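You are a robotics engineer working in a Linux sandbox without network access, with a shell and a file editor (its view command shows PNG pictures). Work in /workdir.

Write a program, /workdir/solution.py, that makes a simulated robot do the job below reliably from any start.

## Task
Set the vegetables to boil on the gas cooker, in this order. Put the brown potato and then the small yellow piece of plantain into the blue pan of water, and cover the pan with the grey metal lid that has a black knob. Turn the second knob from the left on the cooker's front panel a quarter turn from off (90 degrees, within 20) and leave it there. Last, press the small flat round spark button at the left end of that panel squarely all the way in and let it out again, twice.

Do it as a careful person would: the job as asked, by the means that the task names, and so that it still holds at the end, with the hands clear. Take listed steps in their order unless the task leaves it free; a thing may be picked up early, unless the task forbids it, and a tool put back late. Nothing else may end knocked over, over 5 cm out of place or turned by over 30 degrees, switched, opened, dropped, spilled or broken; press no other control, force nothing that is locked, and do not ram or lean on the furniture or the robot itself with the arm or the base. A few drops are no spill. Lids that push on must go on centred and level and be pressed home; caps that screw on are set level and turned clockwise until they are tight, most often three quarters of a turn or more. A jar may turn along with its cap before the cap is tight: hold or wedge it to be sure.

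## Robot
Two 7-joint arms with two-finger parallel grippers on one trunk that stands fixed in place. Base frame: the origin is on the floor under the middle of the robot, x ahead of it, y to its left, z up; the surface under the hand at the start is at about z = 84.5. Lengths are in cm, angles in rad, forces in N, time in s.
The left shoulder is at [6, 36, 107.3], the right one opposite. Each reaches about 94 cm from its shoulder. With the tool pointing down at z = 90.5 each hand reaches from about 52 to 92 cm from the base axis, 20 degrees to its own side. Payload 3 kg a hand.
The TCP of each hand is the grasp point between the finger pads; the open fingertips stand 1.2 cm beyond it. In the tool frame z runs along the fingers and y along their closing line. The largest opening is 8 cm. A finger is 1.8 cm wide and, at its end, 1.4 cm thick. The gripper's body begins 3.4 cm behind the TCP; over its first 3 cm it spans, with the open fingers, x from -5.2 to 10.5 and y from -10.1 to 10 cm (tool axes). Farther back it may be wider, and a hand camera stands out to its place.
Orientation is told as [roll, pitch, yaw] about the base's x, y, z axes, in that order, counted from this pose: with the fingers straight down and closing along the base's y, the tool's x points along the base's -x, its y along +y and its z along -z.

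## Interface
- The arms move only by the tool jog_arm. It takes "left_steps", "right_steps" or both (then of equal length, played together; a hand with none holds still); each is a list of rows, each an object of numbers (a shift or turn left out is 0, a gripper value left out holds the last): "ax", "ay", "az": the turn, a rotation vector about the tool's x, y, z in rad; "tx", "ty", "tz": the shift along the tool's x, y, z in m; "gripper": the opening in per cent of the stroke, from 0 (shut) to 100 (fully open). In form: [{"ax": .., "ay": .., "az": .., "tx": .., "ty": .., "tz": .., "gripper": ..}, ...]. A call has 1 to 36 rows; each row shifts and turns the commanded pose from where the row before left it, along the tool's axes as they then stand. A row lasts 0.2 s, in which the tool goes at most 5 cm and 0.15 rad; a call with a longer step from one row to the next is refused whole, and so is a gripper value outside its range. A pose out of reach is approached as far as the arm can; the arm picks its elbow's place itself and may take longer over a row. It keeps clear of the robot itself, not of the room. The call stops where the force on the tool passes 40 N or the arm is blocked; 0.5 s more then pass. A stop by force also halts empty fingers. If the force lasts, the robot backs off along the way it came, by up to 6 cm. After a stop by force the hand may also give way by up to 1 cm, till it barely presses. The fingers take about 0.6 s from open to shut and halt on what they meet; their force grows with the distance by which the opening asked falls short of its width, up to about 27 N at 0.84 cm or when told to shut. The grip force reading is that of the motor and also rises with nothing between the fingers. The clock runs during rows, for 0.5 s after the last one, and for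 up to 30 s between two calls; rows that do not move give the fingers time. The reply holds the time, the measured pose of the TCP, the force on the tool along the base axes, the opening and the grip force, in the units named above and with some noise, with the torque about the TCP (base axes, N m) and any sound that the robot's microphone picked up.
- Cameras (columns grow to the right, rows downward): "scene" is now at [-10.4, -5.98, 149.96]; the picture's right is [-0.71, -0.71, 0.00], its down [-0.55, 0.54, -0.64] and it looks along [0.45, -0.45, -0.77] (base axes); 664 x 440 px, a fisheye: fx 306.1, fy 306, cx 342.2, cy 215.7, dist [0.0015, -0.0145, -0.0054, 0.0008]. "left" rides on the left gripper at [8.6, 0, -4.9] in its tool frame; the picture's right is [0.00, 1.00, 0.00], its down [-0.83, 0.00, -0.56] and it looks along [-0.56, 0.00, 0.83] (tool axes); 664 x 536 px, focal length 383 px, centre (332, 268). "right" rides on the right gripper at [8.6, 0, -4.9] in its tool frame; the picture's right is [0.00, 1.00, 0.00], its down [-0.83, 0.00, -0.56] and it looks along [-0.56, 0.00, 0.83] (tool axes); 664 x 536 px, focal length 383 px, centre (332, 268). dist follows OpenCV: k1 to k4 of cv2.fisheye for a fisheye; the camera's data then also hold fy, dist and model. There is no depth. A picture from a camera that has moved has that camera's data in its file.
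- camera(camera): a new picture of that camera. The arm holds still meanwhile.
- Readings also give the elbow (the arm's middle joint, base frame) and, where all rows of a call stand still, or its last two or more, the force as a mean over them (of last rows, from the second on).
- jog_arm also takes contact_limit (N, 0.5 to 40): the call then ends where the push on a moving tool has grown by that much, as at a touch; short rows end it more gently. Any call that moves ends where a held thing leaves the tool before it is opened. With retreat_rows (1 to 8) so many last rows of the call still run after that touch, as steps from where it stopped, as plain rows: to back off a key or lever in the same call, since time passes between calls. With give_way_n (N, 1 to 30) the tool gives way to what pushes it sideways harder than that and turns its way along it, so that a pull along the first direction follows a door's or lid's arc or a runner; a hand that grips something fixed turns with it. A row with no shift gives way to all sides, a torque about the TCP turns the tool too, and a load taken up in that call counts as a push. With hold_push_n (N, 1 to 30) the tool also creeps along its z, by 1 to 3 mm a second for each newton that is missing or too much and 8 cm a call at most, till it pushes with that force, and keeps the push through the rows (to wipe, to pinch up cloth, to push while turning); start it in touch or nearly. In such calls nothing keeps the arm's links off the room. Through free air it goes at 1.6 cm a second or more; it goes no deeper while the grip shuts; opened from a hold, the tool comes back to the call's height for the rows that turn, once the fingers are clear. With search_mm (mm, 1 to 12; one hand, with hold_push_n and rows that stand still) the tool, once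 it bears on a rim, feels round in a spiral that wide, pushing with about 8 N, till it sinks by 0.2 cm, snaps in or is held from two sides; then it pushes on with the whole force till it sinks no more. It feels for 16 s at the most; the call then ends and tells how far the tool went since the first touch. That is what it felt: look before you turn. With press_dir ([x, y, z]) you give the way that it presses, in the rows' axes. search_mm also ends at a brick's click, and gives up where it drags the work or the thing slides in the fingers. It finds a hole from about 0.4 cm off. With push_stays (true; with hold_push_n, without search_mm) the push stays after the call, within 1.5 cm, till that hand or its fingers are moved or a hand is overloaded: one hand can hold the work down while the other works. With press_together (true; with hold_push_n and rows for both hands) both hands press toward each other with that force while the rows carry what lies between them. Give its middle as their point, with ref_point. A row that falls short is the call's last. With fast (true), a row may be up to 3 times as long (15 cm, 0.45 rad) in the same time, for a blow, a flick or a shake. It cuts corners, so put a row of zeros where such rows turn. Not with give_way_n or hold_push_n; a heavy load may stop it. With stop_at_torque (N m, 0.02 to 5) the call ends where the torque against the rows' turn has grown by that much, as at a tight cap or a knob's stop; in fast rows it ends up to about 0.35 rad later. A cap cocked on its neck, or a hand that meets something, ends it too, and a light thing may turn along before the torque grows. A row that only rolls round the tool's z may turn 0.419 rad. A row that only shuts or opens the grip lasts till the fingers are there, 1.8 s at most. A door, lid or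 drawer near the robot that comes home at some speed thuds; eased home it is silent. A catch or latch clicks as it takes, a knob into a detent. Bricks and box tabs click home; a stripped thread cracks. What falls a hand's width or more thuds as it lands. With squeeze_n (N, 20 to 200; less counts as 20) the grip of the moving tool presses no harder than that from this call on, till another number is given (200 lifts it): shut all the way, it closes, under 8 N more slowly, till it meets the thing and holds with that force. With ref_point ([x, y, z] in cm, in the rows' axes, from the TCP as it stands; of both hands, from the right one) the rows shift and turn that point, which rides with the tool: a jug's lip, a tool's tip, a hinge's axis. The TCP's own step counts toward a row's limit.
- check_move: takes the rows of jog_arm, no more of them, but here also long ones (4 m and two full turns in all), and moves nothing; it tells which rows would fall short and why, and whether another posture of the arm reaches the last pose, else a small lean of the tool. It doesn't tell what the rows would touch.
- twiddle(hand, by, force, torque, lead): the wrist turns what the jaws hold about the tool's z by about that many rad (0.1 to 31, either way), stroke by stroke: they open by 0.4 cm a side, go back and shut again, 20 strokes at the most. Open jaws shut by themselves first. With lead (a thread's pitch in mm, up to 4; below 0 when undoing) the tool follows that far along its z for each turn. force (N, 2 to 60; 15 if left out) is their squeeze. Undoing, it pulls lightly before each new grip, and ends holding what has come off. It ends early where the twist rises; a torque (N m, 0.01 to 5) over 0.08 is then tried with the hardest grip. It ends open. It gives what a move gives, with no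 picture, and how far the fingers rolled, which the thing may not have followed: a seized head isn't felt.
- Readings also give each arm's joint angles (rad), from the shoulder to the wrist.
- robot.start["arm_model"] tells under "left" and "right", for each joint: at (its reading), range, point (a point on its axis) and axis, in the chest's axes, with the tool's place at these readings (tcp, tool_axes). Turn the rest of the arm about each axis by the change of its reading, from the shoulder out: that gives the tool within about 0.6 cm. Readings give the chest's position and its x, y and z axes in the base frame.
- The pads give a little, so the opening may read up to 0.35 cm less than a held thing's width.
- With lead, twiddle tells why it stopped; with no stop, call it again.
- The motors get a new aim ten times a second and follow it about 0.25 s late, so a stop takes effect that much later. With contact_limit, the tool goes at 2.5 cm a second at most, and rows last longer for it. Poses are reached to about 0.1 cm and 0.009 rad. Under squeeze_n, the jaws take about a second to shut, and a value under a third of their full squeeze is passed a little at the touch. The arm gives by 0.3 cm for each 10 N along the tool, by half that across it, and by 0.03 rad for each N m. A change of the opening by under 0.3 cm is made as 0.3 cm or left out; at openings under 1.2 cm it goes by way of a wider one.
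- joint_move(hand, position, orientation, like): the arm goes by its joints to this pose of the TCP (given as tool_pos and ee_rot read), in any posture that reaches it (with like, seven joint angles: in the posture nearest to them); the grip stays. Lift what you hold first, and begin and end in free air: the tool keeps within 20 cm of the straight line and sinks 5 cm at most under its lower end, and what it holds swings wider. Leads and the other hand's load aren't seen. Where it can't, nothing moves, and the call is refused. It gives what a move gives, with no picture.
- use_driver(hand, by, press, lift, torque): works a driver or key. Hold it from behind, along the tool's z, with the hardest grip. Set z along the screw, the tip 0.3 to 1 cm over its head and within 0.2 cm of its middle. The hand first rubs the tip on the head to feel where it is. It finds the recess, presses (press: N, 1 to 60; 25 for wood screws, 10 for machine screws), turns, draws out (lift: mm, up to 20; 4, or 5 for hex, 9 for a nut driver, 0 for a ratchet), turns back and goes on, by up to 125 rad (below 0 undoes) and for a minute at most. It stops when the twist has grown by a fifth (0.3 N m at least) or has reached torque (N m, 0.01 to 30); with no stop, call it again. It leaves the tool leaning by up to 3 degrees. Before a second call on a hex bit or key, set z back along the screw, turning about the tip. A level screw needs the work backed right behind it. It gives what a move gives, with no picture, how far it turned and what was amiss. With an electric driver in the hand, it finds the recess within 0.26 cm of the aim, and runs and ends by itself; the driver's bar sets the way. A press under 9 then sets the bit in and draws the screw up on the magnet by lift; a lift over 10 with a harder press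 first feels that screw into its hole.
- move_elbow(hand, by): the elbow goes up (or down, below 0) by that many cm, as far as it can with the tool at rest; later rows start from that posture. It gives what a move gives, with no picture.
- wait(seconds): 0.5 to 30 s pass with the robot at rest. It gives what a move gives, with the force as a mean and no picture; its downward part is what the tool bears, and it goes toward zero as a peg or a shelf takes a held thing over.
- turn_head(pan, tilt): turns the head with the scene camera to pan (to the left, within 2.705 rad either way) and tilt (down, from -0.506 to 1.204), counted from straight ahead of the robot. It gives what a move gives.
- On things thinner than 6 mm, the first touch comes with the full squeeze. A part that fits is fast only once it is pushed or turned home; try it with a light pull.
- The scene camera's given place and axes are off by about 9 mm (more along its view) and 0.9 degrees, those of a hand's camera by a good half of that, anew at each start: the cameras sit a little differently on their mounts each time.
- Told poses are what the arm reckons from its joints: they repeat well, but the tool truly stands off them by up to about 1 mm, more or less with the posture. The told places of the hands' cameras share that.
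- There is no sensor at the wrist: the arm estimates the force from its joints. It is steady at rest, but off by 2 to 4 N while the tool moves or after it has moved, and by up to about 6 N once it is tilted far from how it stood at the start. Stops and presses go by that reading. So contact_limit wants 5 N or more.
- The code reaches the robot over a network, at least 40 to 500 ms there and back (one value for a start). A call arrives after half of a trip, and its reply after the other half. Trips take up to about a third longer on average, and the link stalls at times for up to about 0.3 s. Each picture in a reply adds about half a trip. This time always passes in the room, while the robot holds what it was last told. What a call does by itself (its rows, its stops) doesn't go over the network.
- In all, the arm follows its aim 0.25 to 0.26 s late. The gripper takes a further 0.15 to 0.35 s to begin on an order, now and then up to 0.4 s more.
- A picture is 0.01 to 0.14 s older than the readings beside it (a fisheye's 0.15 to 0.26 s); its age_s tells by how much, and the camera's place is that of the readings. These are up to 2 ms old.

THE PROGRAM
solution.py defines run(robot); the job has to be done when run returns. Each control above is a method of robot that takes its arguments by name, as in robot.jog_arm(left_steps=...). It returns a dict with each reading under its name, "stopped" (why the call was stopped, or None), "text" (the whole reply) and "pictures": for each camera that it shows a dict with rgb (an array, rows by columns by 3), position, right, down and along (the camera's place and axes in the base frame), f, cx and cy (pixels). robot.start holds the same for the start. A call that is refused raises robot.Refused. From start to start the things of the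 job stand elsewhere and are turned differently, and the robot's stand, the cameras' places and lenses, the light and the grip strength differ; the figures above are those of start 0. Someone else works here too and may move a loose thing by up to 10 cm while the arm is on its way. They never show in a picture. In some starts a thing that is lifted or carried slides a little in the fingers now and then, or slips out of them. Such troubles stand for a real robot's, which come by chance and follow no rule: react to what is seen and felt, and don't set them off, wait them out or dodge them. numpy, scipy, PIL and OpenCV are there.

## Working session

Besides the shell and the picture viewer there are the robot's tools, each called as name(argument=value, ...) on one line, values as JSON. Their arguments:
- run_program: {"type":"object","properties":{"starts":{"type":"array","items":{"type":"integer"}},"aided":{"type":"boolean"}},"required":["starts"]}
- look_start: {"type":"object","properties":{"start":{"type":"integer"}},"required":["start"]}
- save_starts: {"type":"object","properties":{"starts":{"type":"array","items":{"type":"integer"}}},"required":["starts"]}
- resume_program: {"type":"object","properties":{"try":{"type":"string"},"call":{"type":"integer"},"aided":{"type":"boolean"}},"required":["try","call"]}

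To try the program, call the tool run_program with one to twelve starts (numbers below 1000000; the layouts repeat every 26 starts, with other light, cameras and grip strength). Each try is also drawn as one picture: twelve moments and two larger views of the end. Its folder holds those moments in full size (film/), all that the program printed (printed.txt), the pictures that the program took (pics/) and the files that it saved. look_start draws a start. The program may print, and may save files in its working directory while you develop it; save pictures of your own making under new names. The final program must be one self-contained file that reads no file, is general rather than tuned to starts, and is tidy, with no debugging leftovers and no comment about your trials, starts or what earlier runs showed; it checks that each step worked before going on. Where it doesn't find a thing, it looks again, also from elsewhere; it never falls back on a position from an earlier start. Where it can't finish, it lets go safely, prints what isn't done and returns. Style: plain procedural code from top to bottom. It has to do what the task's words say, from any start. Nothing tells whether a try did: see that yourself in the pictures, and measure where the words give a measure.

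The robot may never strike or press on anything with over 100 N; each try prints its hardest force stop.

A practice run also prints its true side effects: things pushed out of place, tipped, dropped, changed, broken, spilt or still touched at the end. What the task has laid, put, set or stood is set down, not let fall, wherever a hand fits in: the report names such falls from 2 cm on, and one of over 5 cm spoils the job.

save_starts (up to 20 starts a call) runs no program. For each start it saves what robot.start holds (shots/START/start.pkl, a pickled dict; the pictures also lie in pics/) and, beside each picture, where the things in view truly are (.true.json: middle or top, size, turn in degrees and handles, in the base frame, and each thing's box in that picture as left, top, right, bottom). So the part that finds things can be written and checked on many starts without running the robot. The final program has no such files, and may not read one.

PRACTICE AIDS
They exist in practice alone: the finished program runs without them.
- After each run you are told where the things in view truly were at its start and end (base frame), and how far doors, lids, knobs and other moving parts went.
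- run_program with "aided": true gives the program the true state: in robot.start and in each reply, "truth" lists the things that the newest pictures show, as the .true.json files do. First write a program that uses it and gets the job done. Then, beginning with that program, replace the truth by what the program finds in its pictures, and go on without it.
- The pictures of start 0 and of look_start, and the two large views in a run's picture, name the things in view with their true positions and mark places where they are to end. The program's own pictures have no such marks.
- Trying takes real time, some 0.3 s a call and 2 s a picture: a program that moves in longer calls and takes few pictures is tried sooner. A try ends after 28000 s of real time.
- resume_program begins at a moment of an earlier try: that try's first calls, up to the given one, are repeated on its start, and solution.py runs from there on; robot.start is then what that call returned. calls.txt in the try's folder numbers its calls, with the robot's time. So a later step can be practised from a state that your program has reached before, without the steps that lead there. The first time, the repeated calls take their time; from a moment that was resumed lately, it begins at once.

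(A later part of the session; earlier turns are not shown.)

```bash
cd /workdir/dev; cat src/e_ways.py; cat src/c_move.py
```

```text
# ---------------------------------------------------------------- ways to take and place things

# Radius and height over the thing's place of the upright cylinders that cover it.
SHAPES = {"potato": ((3.7, 2.9),), "plantain": ((1.9, 1.5),), "pan": ((7.1, 0.0),), "lid": ((8.3, -2.0), (1.6, 0.6))}
HANDLE_REACH, LID_RADIUS = 19.4, 8.3
APPROACH_GAP = {"potato": 8.0, "plantain": 6.0, "lid": 5.5}


def hand_axes(closing, pitch=0.0, roll=0.0):
    """Fingers down and closing along a heading, then leant about that line and across it."""
    return turn(UP * (closing - np.pi / 2)) @ TOOL_DOWN @ turn([0, pitch, 0]) @ turn([roll, 0, 0])


def bearing(hand, point):
    offset = point - SHOULDER * MIRROR[hand]
    return np.arctan2(offset[1], offset[0])


def leanings(hand, point, closing, pitches):
    """Tool axes that close along a heading and lean back toward the hand's shoulder, with their pitch."""
    side = np.sign(heading(bearing(hand, point)) @ hand_axes(closing)[:, 0])
    return [(hand_axes(closing, side * pitch), pitch) for pitch in np.radians(pitches)]


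def viewing_pose(eye, target, down):
    """The tool pose that has its camera at the eye, aimed at the target, with the picture's down toward `down`."""
    along = unit(target - eye)
    right = unit(np.cross(down, along))
    axes = np.stack([right, np.cross(along, right), along], 1) @ CAMERA_AXES.T
    return eye - axes @ CAMERA_PLACE, axes


def top_views(target, hands, spread=6.0):
    """Ways to see a place from three sides above it or, with no spread, just once."""
    ways = []
    for hand in hands:
        outward = bearing(hand, target)
        for height, back in itertools.product((19, 16), (0, 4, 8, 12)):
            for angle in outward + np.radians(range(0, 360, 45)):
                eye = target + height * UP - back * heading(outward)
                poses = [viewing_pose(eye + shift, target + 0.6 * shift - heading(angle), -heading(angle))
                         for shift in spread * heading(angle + np.radians([60, -60, 180]))]
                ways.append(dict(hand=hand, poses=poses if spread else poses[:1], cost=0.5 * (back + 19 - height)))
    return ways


def panel_views(world, target, hands):
    ways = []
    for hand in hands:
        for rise in np.radians([35, 45, 55]):
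            for side in np.radians([0, -20, 20]):
                eye = target + 21 * world["axes"] @ (np.sin(rise) * UP - np.cos(rise) * heading(side))
                for down in (UP, -UP):
                    ways.append(dict(hand=hand, poses=[viewing_pose(eye, target, down)], cost=3 * rise + 3 * abs(side)))
    return ways


def vegetable_grips(world, name, hands):
    thing, ways = world["things"][name], []
    for hand in hands:
        outward = bearing(hand, thing["place"])
        middle, shorts = (thing["place"], (0.0, 0.7, 1.3)) if name == "potato" else (thing["place"] + 1.0 * UP, (0.0,))
        if thing.get("closing") is not None:
            turns = np.radians([0, -15, 15, -30, 30, -45, 45, -65, 65, 90])
            closings = [(thing["closing"] + t + flip, abs(t)) for t in turns for flip in (0, np.pi)]
        else:
            closings = [(outward + t, 0.0) for t in np.radians(range(0, 360, 30))]
        for closing, askew in closings:
            for axes, pitch in leanings(hand, middle, closing, (0, 10, 20, 30, 38, 46, 54)):
                for short in shorts:
                    grip = backed((middle, axes), short)
                    lifted = shifted(grip, 6 * UP - 4 * np.sin(pitch) * heading(outward))
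                    ways.append(dict(hand=hand, poses=[backed(grip, 9), grip, lifted], firm=not short and askew < 0.3,
                                     cost=7 * askew ** 2 + 4 * pitch ** 2 + 2 * pitch + 6 * short))
    return ways


def nearer_spots(world, hand, place):
    """Level shifts from a place to spots on the counter nearer to a hand's shoulder, with their costs."""
    shifts = []
    for u, v in itertools.product(range(8, 36, 3), (34, 37, 40)):
        shift = to_base(world, (u, v, place[2])) - place
        gain = -shift @ heading(bearing(hand, place))
        crowding = sum(max(10 - apart(place + shift, thing["place"]), 0) for thing in world["things"].values())
        if gain > 3:
            shifts.append((shift, crowding + 0.2 * np.linalg.norm(shift) - 0.5 * min(gain, 14)))
    return shifts


def pan_drops(world, name, hands):
    """Ways to lower a vegetable into the pan, off its middle, till the hand is just over the rim."""
    rim, ways = world["things"]["pan"]["place"], []
    for hand in hands:
        for closing in np.radians(range(0, 360, 20)):
            for side in (-1, 1):
                spot = rim + side * (2.0 if name == "potato" else 3.0) * heading(closing + np.pi / 2)
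                crowding = sum(3 * max(5.0 - apart(spot, place), 0) for place in world["in pan"].values())
                for axes, pitch in leanings(hand, spot, closing, (0, 6, 12, 18, 24)):
                    low = (spot - (3.2 * np.cos(pitch) - 2.9 * np.sin(pitch)) * UP, axes)
                    ways.append(dict(hand=hand, poses=[(spot + 6.5 * UP, axes), low], cost=14 * pitch + crowding))
    return ways


def lid_slides(world):
    """Level shifts that bring the lid out from under the pan's handle, shortest first."""
    knob, pan = world["things"]["lid"]["place"], world["things"]["pan"]
    rim = pan["place"]
    tip = rim + HANDLE_REACH * pan.get("handle", 0)
    slides = np.array([np.zeros(3)] + [length * heading(angle) for length in (2, 3.5, 5, 6.5)
                                       for angle in np.radians(range(0, 360, 15))])
    body, handle = [(*rim[:2], *rim[:2], 7.1, 0, 200)], [(*rim[:2], *tip[:2], 1.6, 0, 200)]
    free = slab_distance(knob + slides, body + handle) > LID_RADIUS + 1.0
    away = slab_distance(knob + slides / 2, body) > min(LID_RADIUS + 1.0, slab_distance(knob, body))
    fitting = slides[free & (away | ~slides.any(1))]
    return fitting if len(fitting) and knob[2] < PAN_RIM else slides[:1]


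def lid_ways(world, name):
    knob, rim, ways = world["things"][name]["place"], world["things"]["pan"]["place"], []
    for hand in HANDS:
        outward = heading(bearing(hand, knob))
        slide = min(lid_slides(world), key=lambda slide: np.linalg.norm(slide) + 1.5 * slide @ outward)
        for closing in np.radians(range(0, 360, 15)):
            for axes, pitch in leanings(hand, knob, closing, (0, 8, 16, 24, 32, 40)):
                grip = (knob + 0.3 * UP, axes)
                free = shifted(grip, 1.2 * UP + slide)
                high = (at_height(free[0], PAN_RIM + 6.5), axes)
                over = (at_height(rim, PAN_RIM + 6.5), axes)
                poses = [backed(grip, 8), grip, shifted(grip, 1.2 * UP), free, high, over,
                         shifted(over, -3.5 * UP), backed(over, 1.0)]
                ways.append(dict(hand=hand, poses=poses, cost=8 * pitch ** 2 + 3 * pitch))
    return ways


def panel_axes(world, roll, pitch=0.0, swing=0.0):
    """Fingers into the panel and closing level, rolled clockwise, then leant about and across the closing line."""
    inward, left = world["axes"] @ PANEL_IN, world["axes"][:, 1]
    square = np.stack([np.cross(left, inward), left, inward], 1)
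    return square @ turn([0, 0, roll]) @ turn([0, pitch, 0]) @ turn([swing, 0, 0])


def panel_leans(world):
    """Small turns that raise a hand at the panel or swing it sideways, with their angles."""
    inward, left = world["axes"] @ PANEL_IN, world["axes"][:, 1]
    return [(np.eye(3), 0.0)] + [(turn(lean * turn(inward * side) @ left), lean)
                                 for lean in np.radians([6, 10, 14, 19, 25]) for side in np.radians(range(-90, 91, 30))]


def knob_ways(world, now, by):
    inward, ways = world["axes"] @ PANEL_IN, []
    for hand in HANDS:
        for lean, angle in panel_leans(world):
            middle = to_base(world, KNOB) - (1.6 + 1.6 * angle) * inward
            for flip in (0, np.pi):
                arc = [(middle, lean @ panel_axes(world, now + flip + share * by)) for share in (0, 0.5, 1)]
                before, after = (shifted(backed(pose, 2.4), 12 * (inward @ pose[1][:, 0]) * pose[1][:, 0])
                                 for pose in (arc[0], arc[-1]))
                ways.append(dict(hand=hand, poses=[before, *arc, after], cost=25 * angle ** 2 + 4 * angle))
    return ways


def button_ways(world):
    inward, ways = world["axes"] @ PANEL_IN, []
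    for hand in HANDS:
        for roll in np.radians(range(0, 360, 20)):
            for pitch in np.radians([0, -10, 10, -20, 20, -30, 30]):
                axes = panel_axes(world, roll, pitch)
                touch = (to_base(world, BUTTON) - 1.2 * axes[:, 2], axes)
                poses = [shifted(touch, depth * inward) for depth in (-3, -0.6, 0.4)]
                ways.append(dict(hand=hand, poses=poses, cost=30 * pitch ** 2 + 6 * abs(pitch)))
    return ways


# ---------------------------------------------------------------- moving

def note(world, reply):
    world["readings"] = reply
    return reply


def joints(world, hand):
    return np.array(world["readings"][hand + "_joint angles"])


def tool_pose(world, hand):
    axes = Rotation.from_euler("xyz", world["readings"][hand + "_ee_rot"]).as_matrix() @ TOOL_DOWN
    return np.array(world["readings"][hand + "_tool_pos"]), axes


def finger_gap(world, hand):
    return world["readings"][hand + "_gripper_width"]


def shifted(pose, shift):
    return pose[0] + shift, pose[1]


def backed(pose, distance):
    return shifted(pose, -distance * pose[1][:, 2])


def jog(world, hand, poses, step=3.0, step_turn=0.12, **options):
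    """Takes the tool through poses in straight lines; tells why it was stopped, or None."""
    path = [tool_pose(world, hand)]
    path += subdivided(path + list(poses), step, step_turn)
    rows = [dict(zip(("tx", "ty", "tz", "ax", "ay", "az"),
                     np.r_[(b[0] - a[0]) @ a[1] / 100, turn_between(a[1], b[1]) @ a[1]].tolist()))
            for a, b in zip(path, path[1:])]
    for first in range(0, len(rows), 36):
        reply = note(world, world["robot"].jog_arm(**{hand + "_steps": rows[first:first + 36]}, **options))
        if reply["stopped"]:
            return reply["stopped"]
    return "fell short" if np.linalg.norm(tool_pose(world, hand)[0] - path[-1][0]) > 0.7 else None


def set_fingers(world, hand, opening, **options):
    rows = [{"gripper": float(np.clip(100 * opening / OPEN, 0, 100))}]
    note(world, world["robot"].jog_arm(**{hand + "_steps": rows}, **options))
    return finger_gap(world, hand)


def travel(world, hand, goal, **fit):
    """Takes an arm to a posture by short joint moves; tells whether it arrived."""
    path = route(world, hand, goal, **fit)
    for start, end in zip([joints(world, hand), *path], path):
        for q in np.linspace(start, end, int(np.abs(end - start).max() / 0.7) + 2)[1:]:
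            origins, axes = link_frames(hand, q)
            orientation = Rotation.from_matrix(axes[0, 7] @ TOOL_DOWN).as_euler("xyz")
            try:
                reply = world["robot"].joint_move(hand=hand, position=origins[0, 7].tolist(),
                                                  orientation=orientation.tolist(), like=q.tolist())
            except world["robot"].Refused:
                return False
            if note(world, reply)["stopped"]:
                return False
    return bool(path)


def can_jog(world, hand, poses, **fit):
    """The cost of jogging through poses from where the arm stands."""
    return track_strain(world, hand, joints(world, hand)[None], [tool_pose(world, hand)] + list(poses), **fit)[0]


def park(world, hand, coming):
    """Folds an arm away from the work, the furniture and the postures that the other arm is to come to."""
    q = np.array([(swing, lean, 0, fold, 0, wrist, -0.8) for swing in np.linspace(-2.4, 1.2, 19)
                  for lean, fold, wrist in ((-0.5, 2.6, 1.3), (-0.9, 2.7, 1.4), (-0.9, 2.7, 0.8))])
    q = np.vstack([joints(world, hand), q])
    balls = arm_balls(hand, q)[0]
    gap = (arm_distance(balls, OTHER[hand], coming) - RADII).min(1)
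    if hand in world["parked"] and gap[0] > min(6, gap.max() - 0.5):
        return
    away = box_distance(to_cooker(world, balls[:, MOVING]), np.array([(-30, 50, -30, 50, 0, 130)])) - RADII[MOVING]
    cost = 0.6 * np.linalg.norm(q - q[0], axis=1) - 0.9 * np.minimum(away, 12).mean(1) + np.maximum(8 - gap, 0) ** 2
    cost += strain(clearance(world, hand, q) - 2, joint_margin(q))
    for best in np.argsort(cost)[:min(4, np.isfinite(cost).sum())]:
        if best == 0 or travel(world, hand, q[best]):
            world["parked"].add(hand)
            return


def reach(world, ways, **fit):
    """Brings a hand to the first pose of the best way, able to jog through the rest; gives that way, or None."""
    ways = [dict(way, cost=way["cost"] + (way["hand"] in world["parked"])) for way in ways]
    alone = dict(fit, ignore=(*fit.get("ignore", ()), "other arm"))
    passing = dict(fit, ignore=(), opening=OPEN if fit.get("opening") is None else fit["opening"])
    for way in ranked_ways(world, ways, **alone)[:4]:
        hand, poses = way["hand"], way["poses"]
        park(world, OTHER[hand], follow(hand, way["q"][None], poses[:1] + subdivided(poses, 4.0, 0.2))[0][:, 0])
        cost, q = best_posture(world, hand, poses, **fit)
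        if np.isinf(cost):
            continue
        world["parked"].discard(hand)
        if max(can_jog(world, hand, poses, **fit), can_jog(world, hand, poses[:1], **passing)) < cost + 1.0:
            arrived = not jog(world, hand, poses[:1], step=2.0 if world["held"] else 4.0)
        else:
            arrived = travel(world, hand, q, **passing)
        if arrived and np.isfinite(can_jog(world, hand, poses, **fit)):
            return way
        if world["held"] and not holds(world):
            break
    return None
```

```bash
cd /workdir/dev; cat src/a_kin.py src/b_plan.py
```

```text
"""Potato and plantain into the pan, lid on, gas knob a quarter turn, spark button twice.

Lengths are in cm and angles in rad. A pose is a pair (position, axes) in the base frame.
The cooker's frame has its origin on the floor under the second knob: u runs into the
cooker, v to its left and z up.
"""
import itertools

import cv2
import numpy as np
from scipy.ndimage import gaussian_filter, gaussian_filter1d, label, median_filter
from scipy.optimize import least_squares
from scipy.spatial.distance import cdist
from scipy.spatial.transform import Rotation


# ---------------------------------------------------------------- geometry

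UP = np.array([0.0, 0.0, 1.0])
TOOL_DOWN = np.diag([-1.0, 1.0, -1.0])


def unit(v):
    return v / (np.linalg.norm(v, axis=-1, keepdims=True) + 1e-12)


def dot(a, b):
    return (a * b).sum(-1)


def turn(vector):
    return Rotation.from_rotvec(vector).as_matrix()


def turn_between(axes, goal):
    """The rotation vector that takes these axes to the goal, in the base frame."""
    return Rotation.from_matrix(goal @ np.swapaxes(axes, -1, -2)).as_rotvec()


def heading(angle):
    return np.stack([np.cos(angle), np.sin(angle), np.zeros_like(angle)], -1)


def apart(a, b):
    """Level distance between two points."""
    return np.hypot(a[0] - b[0], a[1] - b[1])


def at_height(point, z):
    return np.array([point[0], point[1], z])


def between(start, goal, step, step_turn):
    """Poses along the straight way from one pose to another, the first left out."""
    rotation = turn_between(start[1], goal[1])
    count = int(max(np.linalg.norm(goal[0] - start[0]) / step, np.linalg.norm(rotation) / step_turn)) + 1
    return [(start[0] + (goal[0] - start[0]) * i / count, turn(rotation * i / count) @ start[1])
            for i in range(1, count + 1)]


def subdivided(poses, step, step_turn):
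    return [p for start, goal in zip(poses, poses[1:]) for p in between(start, goal, step, step_turn)]


def to_base(world, points):
    return world["origin"] + np.asarray(points, float) @ world["axes"].T


def to_cooker(world, points):
    return (points - world["origin"]) @ world["axes"]


# ---------------------------------------------------------------- the arms

HANDS = ("left", "right")
OTHER = {"left": "right", "right": "left"}
MIRROR = {"right": np.array([1.0, 1.0, 1.0]), "left": np.array([1.0, -1.0, 1.0])}
SHOULDER = np.array([6.0, -36.0, 107.3])      # the right one; the left arm is its mirror image
UPPER_ARM, FOREARM, ELBOW_OFFSET, WRIST_OFFSET, HAND_LENGTH = 31.6, 38.4, 8.25, 8.8, 20.7
SENSE = np.array([1, 1, 1, -1, 1, -1, 1])
LOW = np.array([-2.862, -1.728, -2.862, 0.45, -2.862, -0.576, -3.648])
HIGH = np.array([2.862, 1.728, 2.862, 3.037, 2.862, 3.124, 2.077])
OPEN = 8.0

# Balls that cover an arm: link (7 is the tool), middle in that link's axes, radius.
BALLS = np.array([
    (0, 0, 0, -19, 6.3), (0, 0, 0, -12, 6.3), (0, 0, -3, -6, 6.3), (0, 0, -7, 0, 6.3),
    (1, 0, 0, 0, 6.3), (1, 0, 0, 7, 6.3), (1, 0, -6, 3, 6.3), (1, 0, -12, 0, 6.3), (1, 0, -18, 0, 6.3),
    (2, 0, 0, -8, 6.2), (2, 4, 3, -4, 6.0), (2, 8.25, 7, 0, 5.8),
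    (3, 0, 0, 0, 5.8), (3, 0, 0, 7, 5.8), (3, -4, 4, 3, 6.0), (3, -8.25, 9, 0, 6.2),
    (4, 0, 0, -24, 6.0), (4, 0, 3.5, -19, 5.2), (4, 0, 7, -14.5, 4.3), (4, 0, 8.5, -10, 4.1),
    (4, 0, 8.5, -5.5, 4.5), (4, 0, 8.2, 0, 5.4),
    (5, 0, 0, 0, 5.3), (5, 4.4, 0, 0, 5.3), (5, 8.8, 3.5, 0, 5.3), (5, 8.8, -2, 0, 5.0),
    (7, 0, 0, -13.5, 5.0), (7, 0, -6.3, -12.3, 3.0),
    *[(7, 0, y, z, 3.1) for y in (-7.7, -3.8, 0, 3.8, 7.7) for z in (-6.3, -8.5)],
    (7, 9.2, 0, -6.1, 2.2), (7, 5.5, 0, -8.5, 2.0), (7, -3.6, 0, -6.3, 2.4)])
LINK, RADII = BALLS[:, 0].astype(int), BALLS[:, 4]
MOVING = LINK >= 2
OWN_PAIRS = np.argwhere((LINK[:, None] <= 1) & (LINK >= 5) | (LINK[:, None] <= 3) & (LINK == 7)).T


def link_frames(hand, q):
    """Origins (n, 8, 3) and axes (n, 8, 3, 3) of the seven links and the tool."""
    angles = np.atleast_2d(q) * SENSE + [0, 0, 0, 0, 0, np.pi, np.pi / 4]
    chain = ((0, 0, 0), (0, 0, -1), (0, UPPER_ARM, 1), (ELBOW_OFFSET, 0, 1),
             (-ELBOW_OFFSET, FOREARM, -1), (0, 0, 1), (WRIST_OFFSET, 0, 1))
    x, y, z = (np.tile(axis, (len(angles), 1)) for axis in np.eye(3))
    origin = np.tile(SHOULDER, (len(angles), 1))
    origins, axes = [], []
    for (a, d, twist), angle in zip(chain, angles.T):
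        if twist:
            y, z = twist * z, -twist * y
        origin = origin + a * x + d * z
        c, s = np.cos(angle)[:, None], np.sin(angle)[:, None]
        x, y = c * x + s * y, c * y - s * x
        origins.append(origin)
        axes.append(np.stack([x, y, z], -1))
    origins.append(origin + HAND_LENGTH * z)
    axes.append(np.stack([(y - x) / np.sqrt(2), -(x + y) / np.sqrt(2) * MIRROR[hand][1], z], -1))
    return np.stack(origins, 1) * MIRROR[hand], np.stack(axes, 1) * MIRROR[hand][:, None]


def joint_margin(q):
    return np.minimum(q - LOW, HIGH - q).min(-1)


def postures(hand, pose):
    """Joint readings (n, 7) that reach a tool pose, for readings all over the last joint's range."""
    rolls = np.linspace(LOW[6], HIGH[6], 100)
    tx, ty, tz = (pose[1] * MIRROR[hand][:, None] * MIRROR[hand]).T
    x6 = -np.cos(rolls)[:, None] * tx + np.sin(rolls)[:, None] * ty
    span = pose[0] * MIRROR[hand] - HAND_LENGTH * tz - WRIST_OFFSET * x6 - SHOULDER
    upper, fore = np.hypot(UPPER_ARM, ELBOW_OFFSET), np.hypot(FOREARM, ELBOW_OFFSET)
    found = []
    with np.errstate(invalid="ignore", divide="ignore"):
        q4 = (np.arctan(ELBOW_OFFSET / UPPER_ARM) + np.arctan(ELBOW_OFFSET / FOREARM)
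              + np.arccos((dot(span, span) - upper ** 2 - fore ** 2) / (2 * upper * fore)))
        c4, s4 = np.cos(q4)[:, None], -np.sin(q4)[:, None]
        across = UPPER_ARM * s4 + ELBOW_OFFSET * (c4 - 1)
        along = UPPER_ARM * c4 - ELBOW_OFFSET * s4 + FOREARM
        a, b = dot(span, x6), -span @ tz
        for branch in (1, -1):
            wrist = np.arctan2(a, b) + branch * np.arccos(along[:, 0] / np.hypot(a, b))
            c6, s6 = np.cos(wrist)[:, None], np.sin(wrist)[:, None]
            x5, y4 = c6 * x6 + s6 * tz, s6 * x6 - c6 * tz
            x4 = (span - along * y4) / across
            q5 = np.arctan2(-dot(x5, np.cross(x4, y4)), dot(x5, x4))
            q6 = (np.pi + 2 - wrist) % (2 * np.pi) - 2
            x3, z3 = c4 * x4 - s4 * y4, s4 * x4 + c4 * y4
            for flip in (1, -1):
                q1, q2 = np.arctan2(flip * z3[:, 1], flip * z3[:, 0]), flip * np.arccos(z3[:, 2])
                x2 = np.stack([np.cos(q2) * np.cos(q1), np.cos(q2) * np.sin(q1), -np.sin(q2)], -1)
                q3 = np.arctan2(x3[:, 1] * np.cos(q1) - x3[:, 0] * np.sin(q1), dot(x3, x2))
                found.append(np.stack([q1, q2, q3, q4, q5, q6, rolls], -1))
        found = np.concatenate(found)
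        return found[(joint_margin(found) > 0.08) & (np.abs(found[:, 2]) < 1.65)]


def follow(hand, q, poses):
    """Joint readings (poses, n, 7) as arms in n postures jog through close poses, and their worst misses."""
    track, miss = [], np.zeros(len(q))
    for position, goal in poses:
        for _ in range(2):
            origins, axes = link_frames(hand, q)
            spin = axes[:, :7, :, 2] * SENSE[:, None] * MIRROR[hand][1]
            rates = np.concatenate([np.cross(spin, origins[:, 7:] - origins[:, :7]) / 100, spin], 2)
            error = np.c_[(position - origins[:, 7]) / 100, turn_between(axes[:, 7], goal)]
            normal = np.swapaxes(rates, 1, 2) @ rates + 1e-5 * np.eye(6)
            q = q + (rates @ np.linalg.solve(normal, error[..., None]))[..., 0]
        miss = np.maximum(miss, 100 * np.linalg.norm(error[:, :3], axis=1))
        track.append(q)
    return np.array(track), miss


def arm_balls(hand, q):
    """Middles (n, balls, 3) of the balls that cover an arm, and the tool's positions and axes."""
    origins, axes = link_frames(hand, q)
    local = BALLS[:, 1:4] * np.where(LINK[:, None] == 7, MIRROR[hand], 1)
    return origins[:, LINK] + np.einsum("nbij,bj->nbi", axes[:, LINK], local), origins[:, 7], axes[:, 7]


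# ---------------------------------------------------------------- the room

COUNTER_TOP, GRATE_TOP = 88.5, 87.6

# The fitted kitchen round the cooker, as boxes: from and to in u, v and z.
FURNITURE = np.array([
    (0.5, 70, -29.5, 19.5, 0, 85.5),          # cooker
    (7, 53, -29, 18, 0, GRATE_TOP),           # pan supports
    (53, 70, -29.5, 19.5, 0, 102),            # cooker's back
    (-2, 1, -27, 10.5, 78, 82.3),             # knobs
    (-5.1, 1, -28, 18, 70.8, 73.5),           # oven handle
    (-2, 70, 26.5, 250, 0, COUNTER_TOP),      # left counter
    (46, 60, 32, 47, 0, 97),                  # soap tub
    (42, 70, 58, 250, 0, 122),                # taps
    (-2, 70, 115, 250, 0, 115),               # things beyond the sink
    (-250, 0, -250, -40, 0, COUNTER_TOP),     # right counter
    (0, 70, -250, -46, 0, COUNTER_TOP),
    (-250, 70, -250, -58, 0, 122),            # things on the right counter
    (60, 90, -250, 250, 0, 250),              # wall
    (23, 70, -250, 250, 136, 250),            # wall cupboards
    (-14, 30, 105, 250, 136, 250),
    (-250, 70, -250, -42, 150, 250)], float)

# The space over the hob and the counter where the loose things may be.
WORKTOPS = np.array([(0, 55, -29, 52, 0, 96.5), (0, 15, 52, 64, 0, 96.5)])

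# The wall cupboards' open doors, as upright slabs: both ends in u and v, half thickness, from and to in z.
DOORS = np.array([(28.4, -9.8, 8, 18.5, 2.5, 136, 250), (24, 25, -11, 39, 2.5, 136, 250),
                  (22, 66, -10, 78, 2.5, 136, 250)], float)

# The robot's platform, mast and head as boxes and the columns under its arms as slabs, in the base frame.
TRUNK = np.array([(-21, 16.2, -49, 49, 0, 73.3), (-21, -13, -4, 4, 74, 150), (-24, -2, -14, 14, 142, 170)], float)
COLUMNS = np.array([(back, y, front, y, radius, 74, top) for y in (-36, 36) for back, front, radius, top
                    in ((-1, 5, 10.6, 77.2), (-1, 7.4, 8.3, 82.8), (-1, 7.4, 7.3, 84.8), (6, 6, 7.6, 113))])


def box_distance(points, boxes):
    nearest = np.full(points.shape[:-1], np.inf)
    for box in boxes:
        x, y, z = (np.maximum(box[2 * i] - points[..., i], points[..., i] - box[2 * i + 1]) for i in range(3))
        outside = np.sqrt(np.maximum(x, 0) ** 2 + np.maximum(y, 0) ** 2 + np.maximum(z, 0) ** 2)
        nearest = np.minimum(nearest, outside + np.minimum(np.maximum(np.maximum(x, y), z), 0))
    return nearest


def slab_distance(points, slabs):
    nearest = np.full(points.shape[:-1], np.inf)
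    for u0, v0, u1, v1, radius, bottom, top in slabs:
        u, v, du, dv = points[..., 0] - u0, points[..., 1] - v0, u1 - u0, v1 - v0
        share = np.clip((u * du + v * dv) / (du * du + dv * dv + 1e-9), 0, 1)
        side = np.hypot(u - share * du, v - share * dv) - radius
        rise = np.maximum(bottom - points[..., 2], points[..., 2] - top)
        outside = np.hypot(np.maximum(side, 0), np.maximum(rise, 0))
        nearest = np.minimum(nearest, outside + np.minimum(np.maximum(side, rise), 0))
    return nearest


def arm_distance(points, hand, q):
    """How far points are from an arm in any of some postures."""
    balls = arm_balls(hand, q)[0]
    gaps = cdist(points.reshape(-1, 3), balls.reshape(-1, 3)) - np.tile(RADII, len(balls))
    return gaps.min(1).reshape(points.shape[:-1])


def loose_slabs(world, ignore):
    """The loose things where they were last seen, as upright slabs in the cooker's frame."""
    slabs = []
    for name, thing in world["things"].items():
        if name in ignore:
            continue
        u, v, z = to_cooker(world, thing["place"])
        for radius, top in SHAPES[name]:
            slabs.append((u, v, u, v, radius, 0, z + top))
        if name == "pan" and "handle" in thing:
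            tip = to_cooker(world, thing["place"] + HANDLE_REACH * thing["handle"])
            slabs.append((u, v, tip[0], tip[1], 1.5, z - 2.3, z))
        elif name == "pan":
            slabs.append((u, v, u, v, HANDLE_REACH + 1.5, z - 2.3, z))
    return slabs


def missing(world):
    """The names of the loose things whose places aren't known."""
    known = (*world["things"], *world["in pan"], world["held"] and world["held"]["name"])
    return [name for name in SHAPES if name not in known]


def clearance(world, hand, q, opening=OPEN, load=0.0, ignore=()):
    """The room that an arm has in each posture. The hand's counts threefold, as its shape is well known.

    With no opening the fingers are left out. Load is the radius of a thing between them,
    which has to stay low over the worktops.
    """
    balls, position, axes = arm_balls(hand, q)
    extra = [(0, 0, 0, load)] if load else []
    if opening is not None:
        extra += [(0, side * (opening / 2 + y), z, radius) for side in (-1, 1)
                  for y, z, radius in ((0.7, 0.2, 1.1), (1.3, -2.0, 1.4))]
    extra = np.array(extra).reshape(-1, 4)
    points = np.concatenate([balls[:, MOVING], position[:, None] + extra[:, :3] @ np.swapaxes(axes, 1, 2)], 1)
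    radii = np.r_[RADII[MOVING], extra[:, 3]]
    weights = np.r_[np.where(LINK[MOVING] == 7, 3, 1), np.full(len(extra), 3)]
    local = to_cooker(world, points)
    boxes = np.vstack([FURNITURE, WORKTOPS]) if missing(world) else FURNITURE
    room = np.minimum(box_distance(local, boxes), slab_distance(local, loose_slabs(world, ignore)))
    fixed = np.minimum.reduce([slab_distance(local, DOORS), box_distance(points, TRUNK),
                               slab_distance(points, COLUMNS)])
    if "other arm" not in ignore:
        fixed = np.minimum(fixed, arm_distance(points, OTHER[hand], joints(world, OTHER[hand])) - 1)
    first, second = OWN_PAIRS
    own = np.linalg.norm(balls[:, first] - balls[:, second], axis=-1) - RADII[first] - RADII[second]
    least = np.minimum(np.minimum((room - radii) * weights, fixed - radii).min(1), own.min(1))
    if load:
        u, _, z = to_cooker(world, position).T
        least = np.minimum(least, np.minimum(u + 4, 112 - z))
    return least


# ---------------------------------------------------------------- planning

def strain(room, margin):
    """The cost of passing near obstacles and joint limits; infinite where too near."""
    cost = 0.25 * np.maximum(5 - room, 0) ** 2 + 40 * np.maximum(0.35 - margin, 0) ** 2
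    return np.where((room > 0.8) & (margin > 0.08), cost, np.inf)


def track_strain(world, hand, q, poses, **fit):
    """For arms that stand in the first pose in n postures: the cost of jogging through the others."""
    track, miss = follow(hand, q, poses[:1] + subdivided(poses, 2.0, 0.12))
    jump = np.abs(np.diff(track, axis=0)).max((0, 2), initial=0)
    margin = joint_margin(track).min(0)
    cost = np.full(len(q), np.inf)
    good = (miss < 0.5) & (jump < 0.45) & (margin > 0.08)
    if good.any():
        room = clearance(world, hand, track[:, good].reshape(-1, 7), **fit).reshape(len(track), -1).min(0)
        cost[good] = strain(room, margin[good]) + 10 * np.maximum(jump[good] - 0.2, 0)
    return cost


def best_posture(world, hand, poses, **fit):
    """The cost of the best posture in the first pose from which the others can be jogged, and that posture."""
    choices = [postures(hand, pose) for pose in (poses[-1], poses[len(poses) // 2], poses[0])]
    if min(map(len, choices)) == 0:
        return np.inf, None
    for q in choices:
        cost = strain(clearance(world, hand, q, **fit), joint_margin(q))
        if np.isinf(cost).all():
            return np.inf, None
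    q = q[np.isfinite(cost)]
    q = q[::len(q) // 24 + 1]
    cost = track_strain(world, hand, q, poses, **fit) + 0.4 * np.linalg.norm(q - joints(world, hand), axis=1)
    return cost.min(), q[cost.argmin()]


def ranked_ways(world, ways, **fit):
    """The workable ones of some ways, best first. A way has a hand, poses and a cost; it gains a posture."""
    found = []
    for way in sorted(ways, key=lambda way: way["cost"]):
        if found and (way["cost"] + 1.0 > found[0]["total"] or len(found) >= 20):
            break
        cost, q = best_posture(world, way["hand"], way["poses"], **fit)
        if np.isfinite(cost):
            found = sorted(found + [dict(way, total=way["cost"] + cost, q=q)], key=lambda way: way["total"])
    return found


def route(world, hand, goal, **fit):
    """Postures that lead to the goal by free straight joint moves, if any. Random trees grow from both ends."""
    ends, random = np.array([joints(world, hand), goal]), world["random"]
    end_room = clearance(world, hand, ends, **fit)

    def free(starts, goals, wanted):
        q = np.linspace(starts, goals, int(np.abs(starts - goals).sum(-1).max() / 0.07) + 2)
        needed = np.minimum(wanted, (end_room - 0.4 + 4 * cdist(q.reshape(-1, 7), ends)).min(1))
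        return (clearance(world, hand, q.reshape(-1, 7), **fit) > needed).reshape(len(q), -1).all(0)

    trees, paths = [end[None] for end in ends], [[[end]] for end in ends]
    for age in np.linspace(0, 1, 120):
        wanted, distances = min(4.0, 4.6 - 3 * age), cdist(trees[0][-20:], trees[1][-1500:])
        first, second = np.arange(-len(distances), 0), distances.argmin(1) - distances.shape[1]
        nearest = np.argsort(distances.min(1))[:2]
        for pair in nearest[free(trees[0][first[nearest]], trees[1][second[nearest]], wanted)][:1]:
            ahead, path = np.array(paths[0][first[pair]] + paths[1][second[pair]][::-1]), []
            while len(ahead) > 1:
                ahead = ahead[np.flatnonzero(np.r_[True, free(ahead[0], ahead[1:], wanted)])[1:].max(initial=1):]
                path.append(ahead[0])
            return path
        for side, tree in enumerate(trees):
            aims = ends[0] + random.uniform(size=(20, 1)) * (goal - ends[0]) + (0.4 + age) * random.normal(size=(20, 7))
            aims[:6] = trees[1 - side][random.integers(len(trees[1 - side]), size=6)]
            parents = cdist(aims, tree).argmin(1)
            tips = np.clip(tree[parents] + 0.35 * unit(aims - tree[parents]), LOW + 0.15, HIGH - 0.15)
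            grown = free(tree[parents], tips, wanted)
            trees[side] = np.vstack([tree, tips[grown]])
            paths[side] += [paths[side][parent] + [tip] for parent, tip in zip(parents[grown], tips[grown])]
    return []
```

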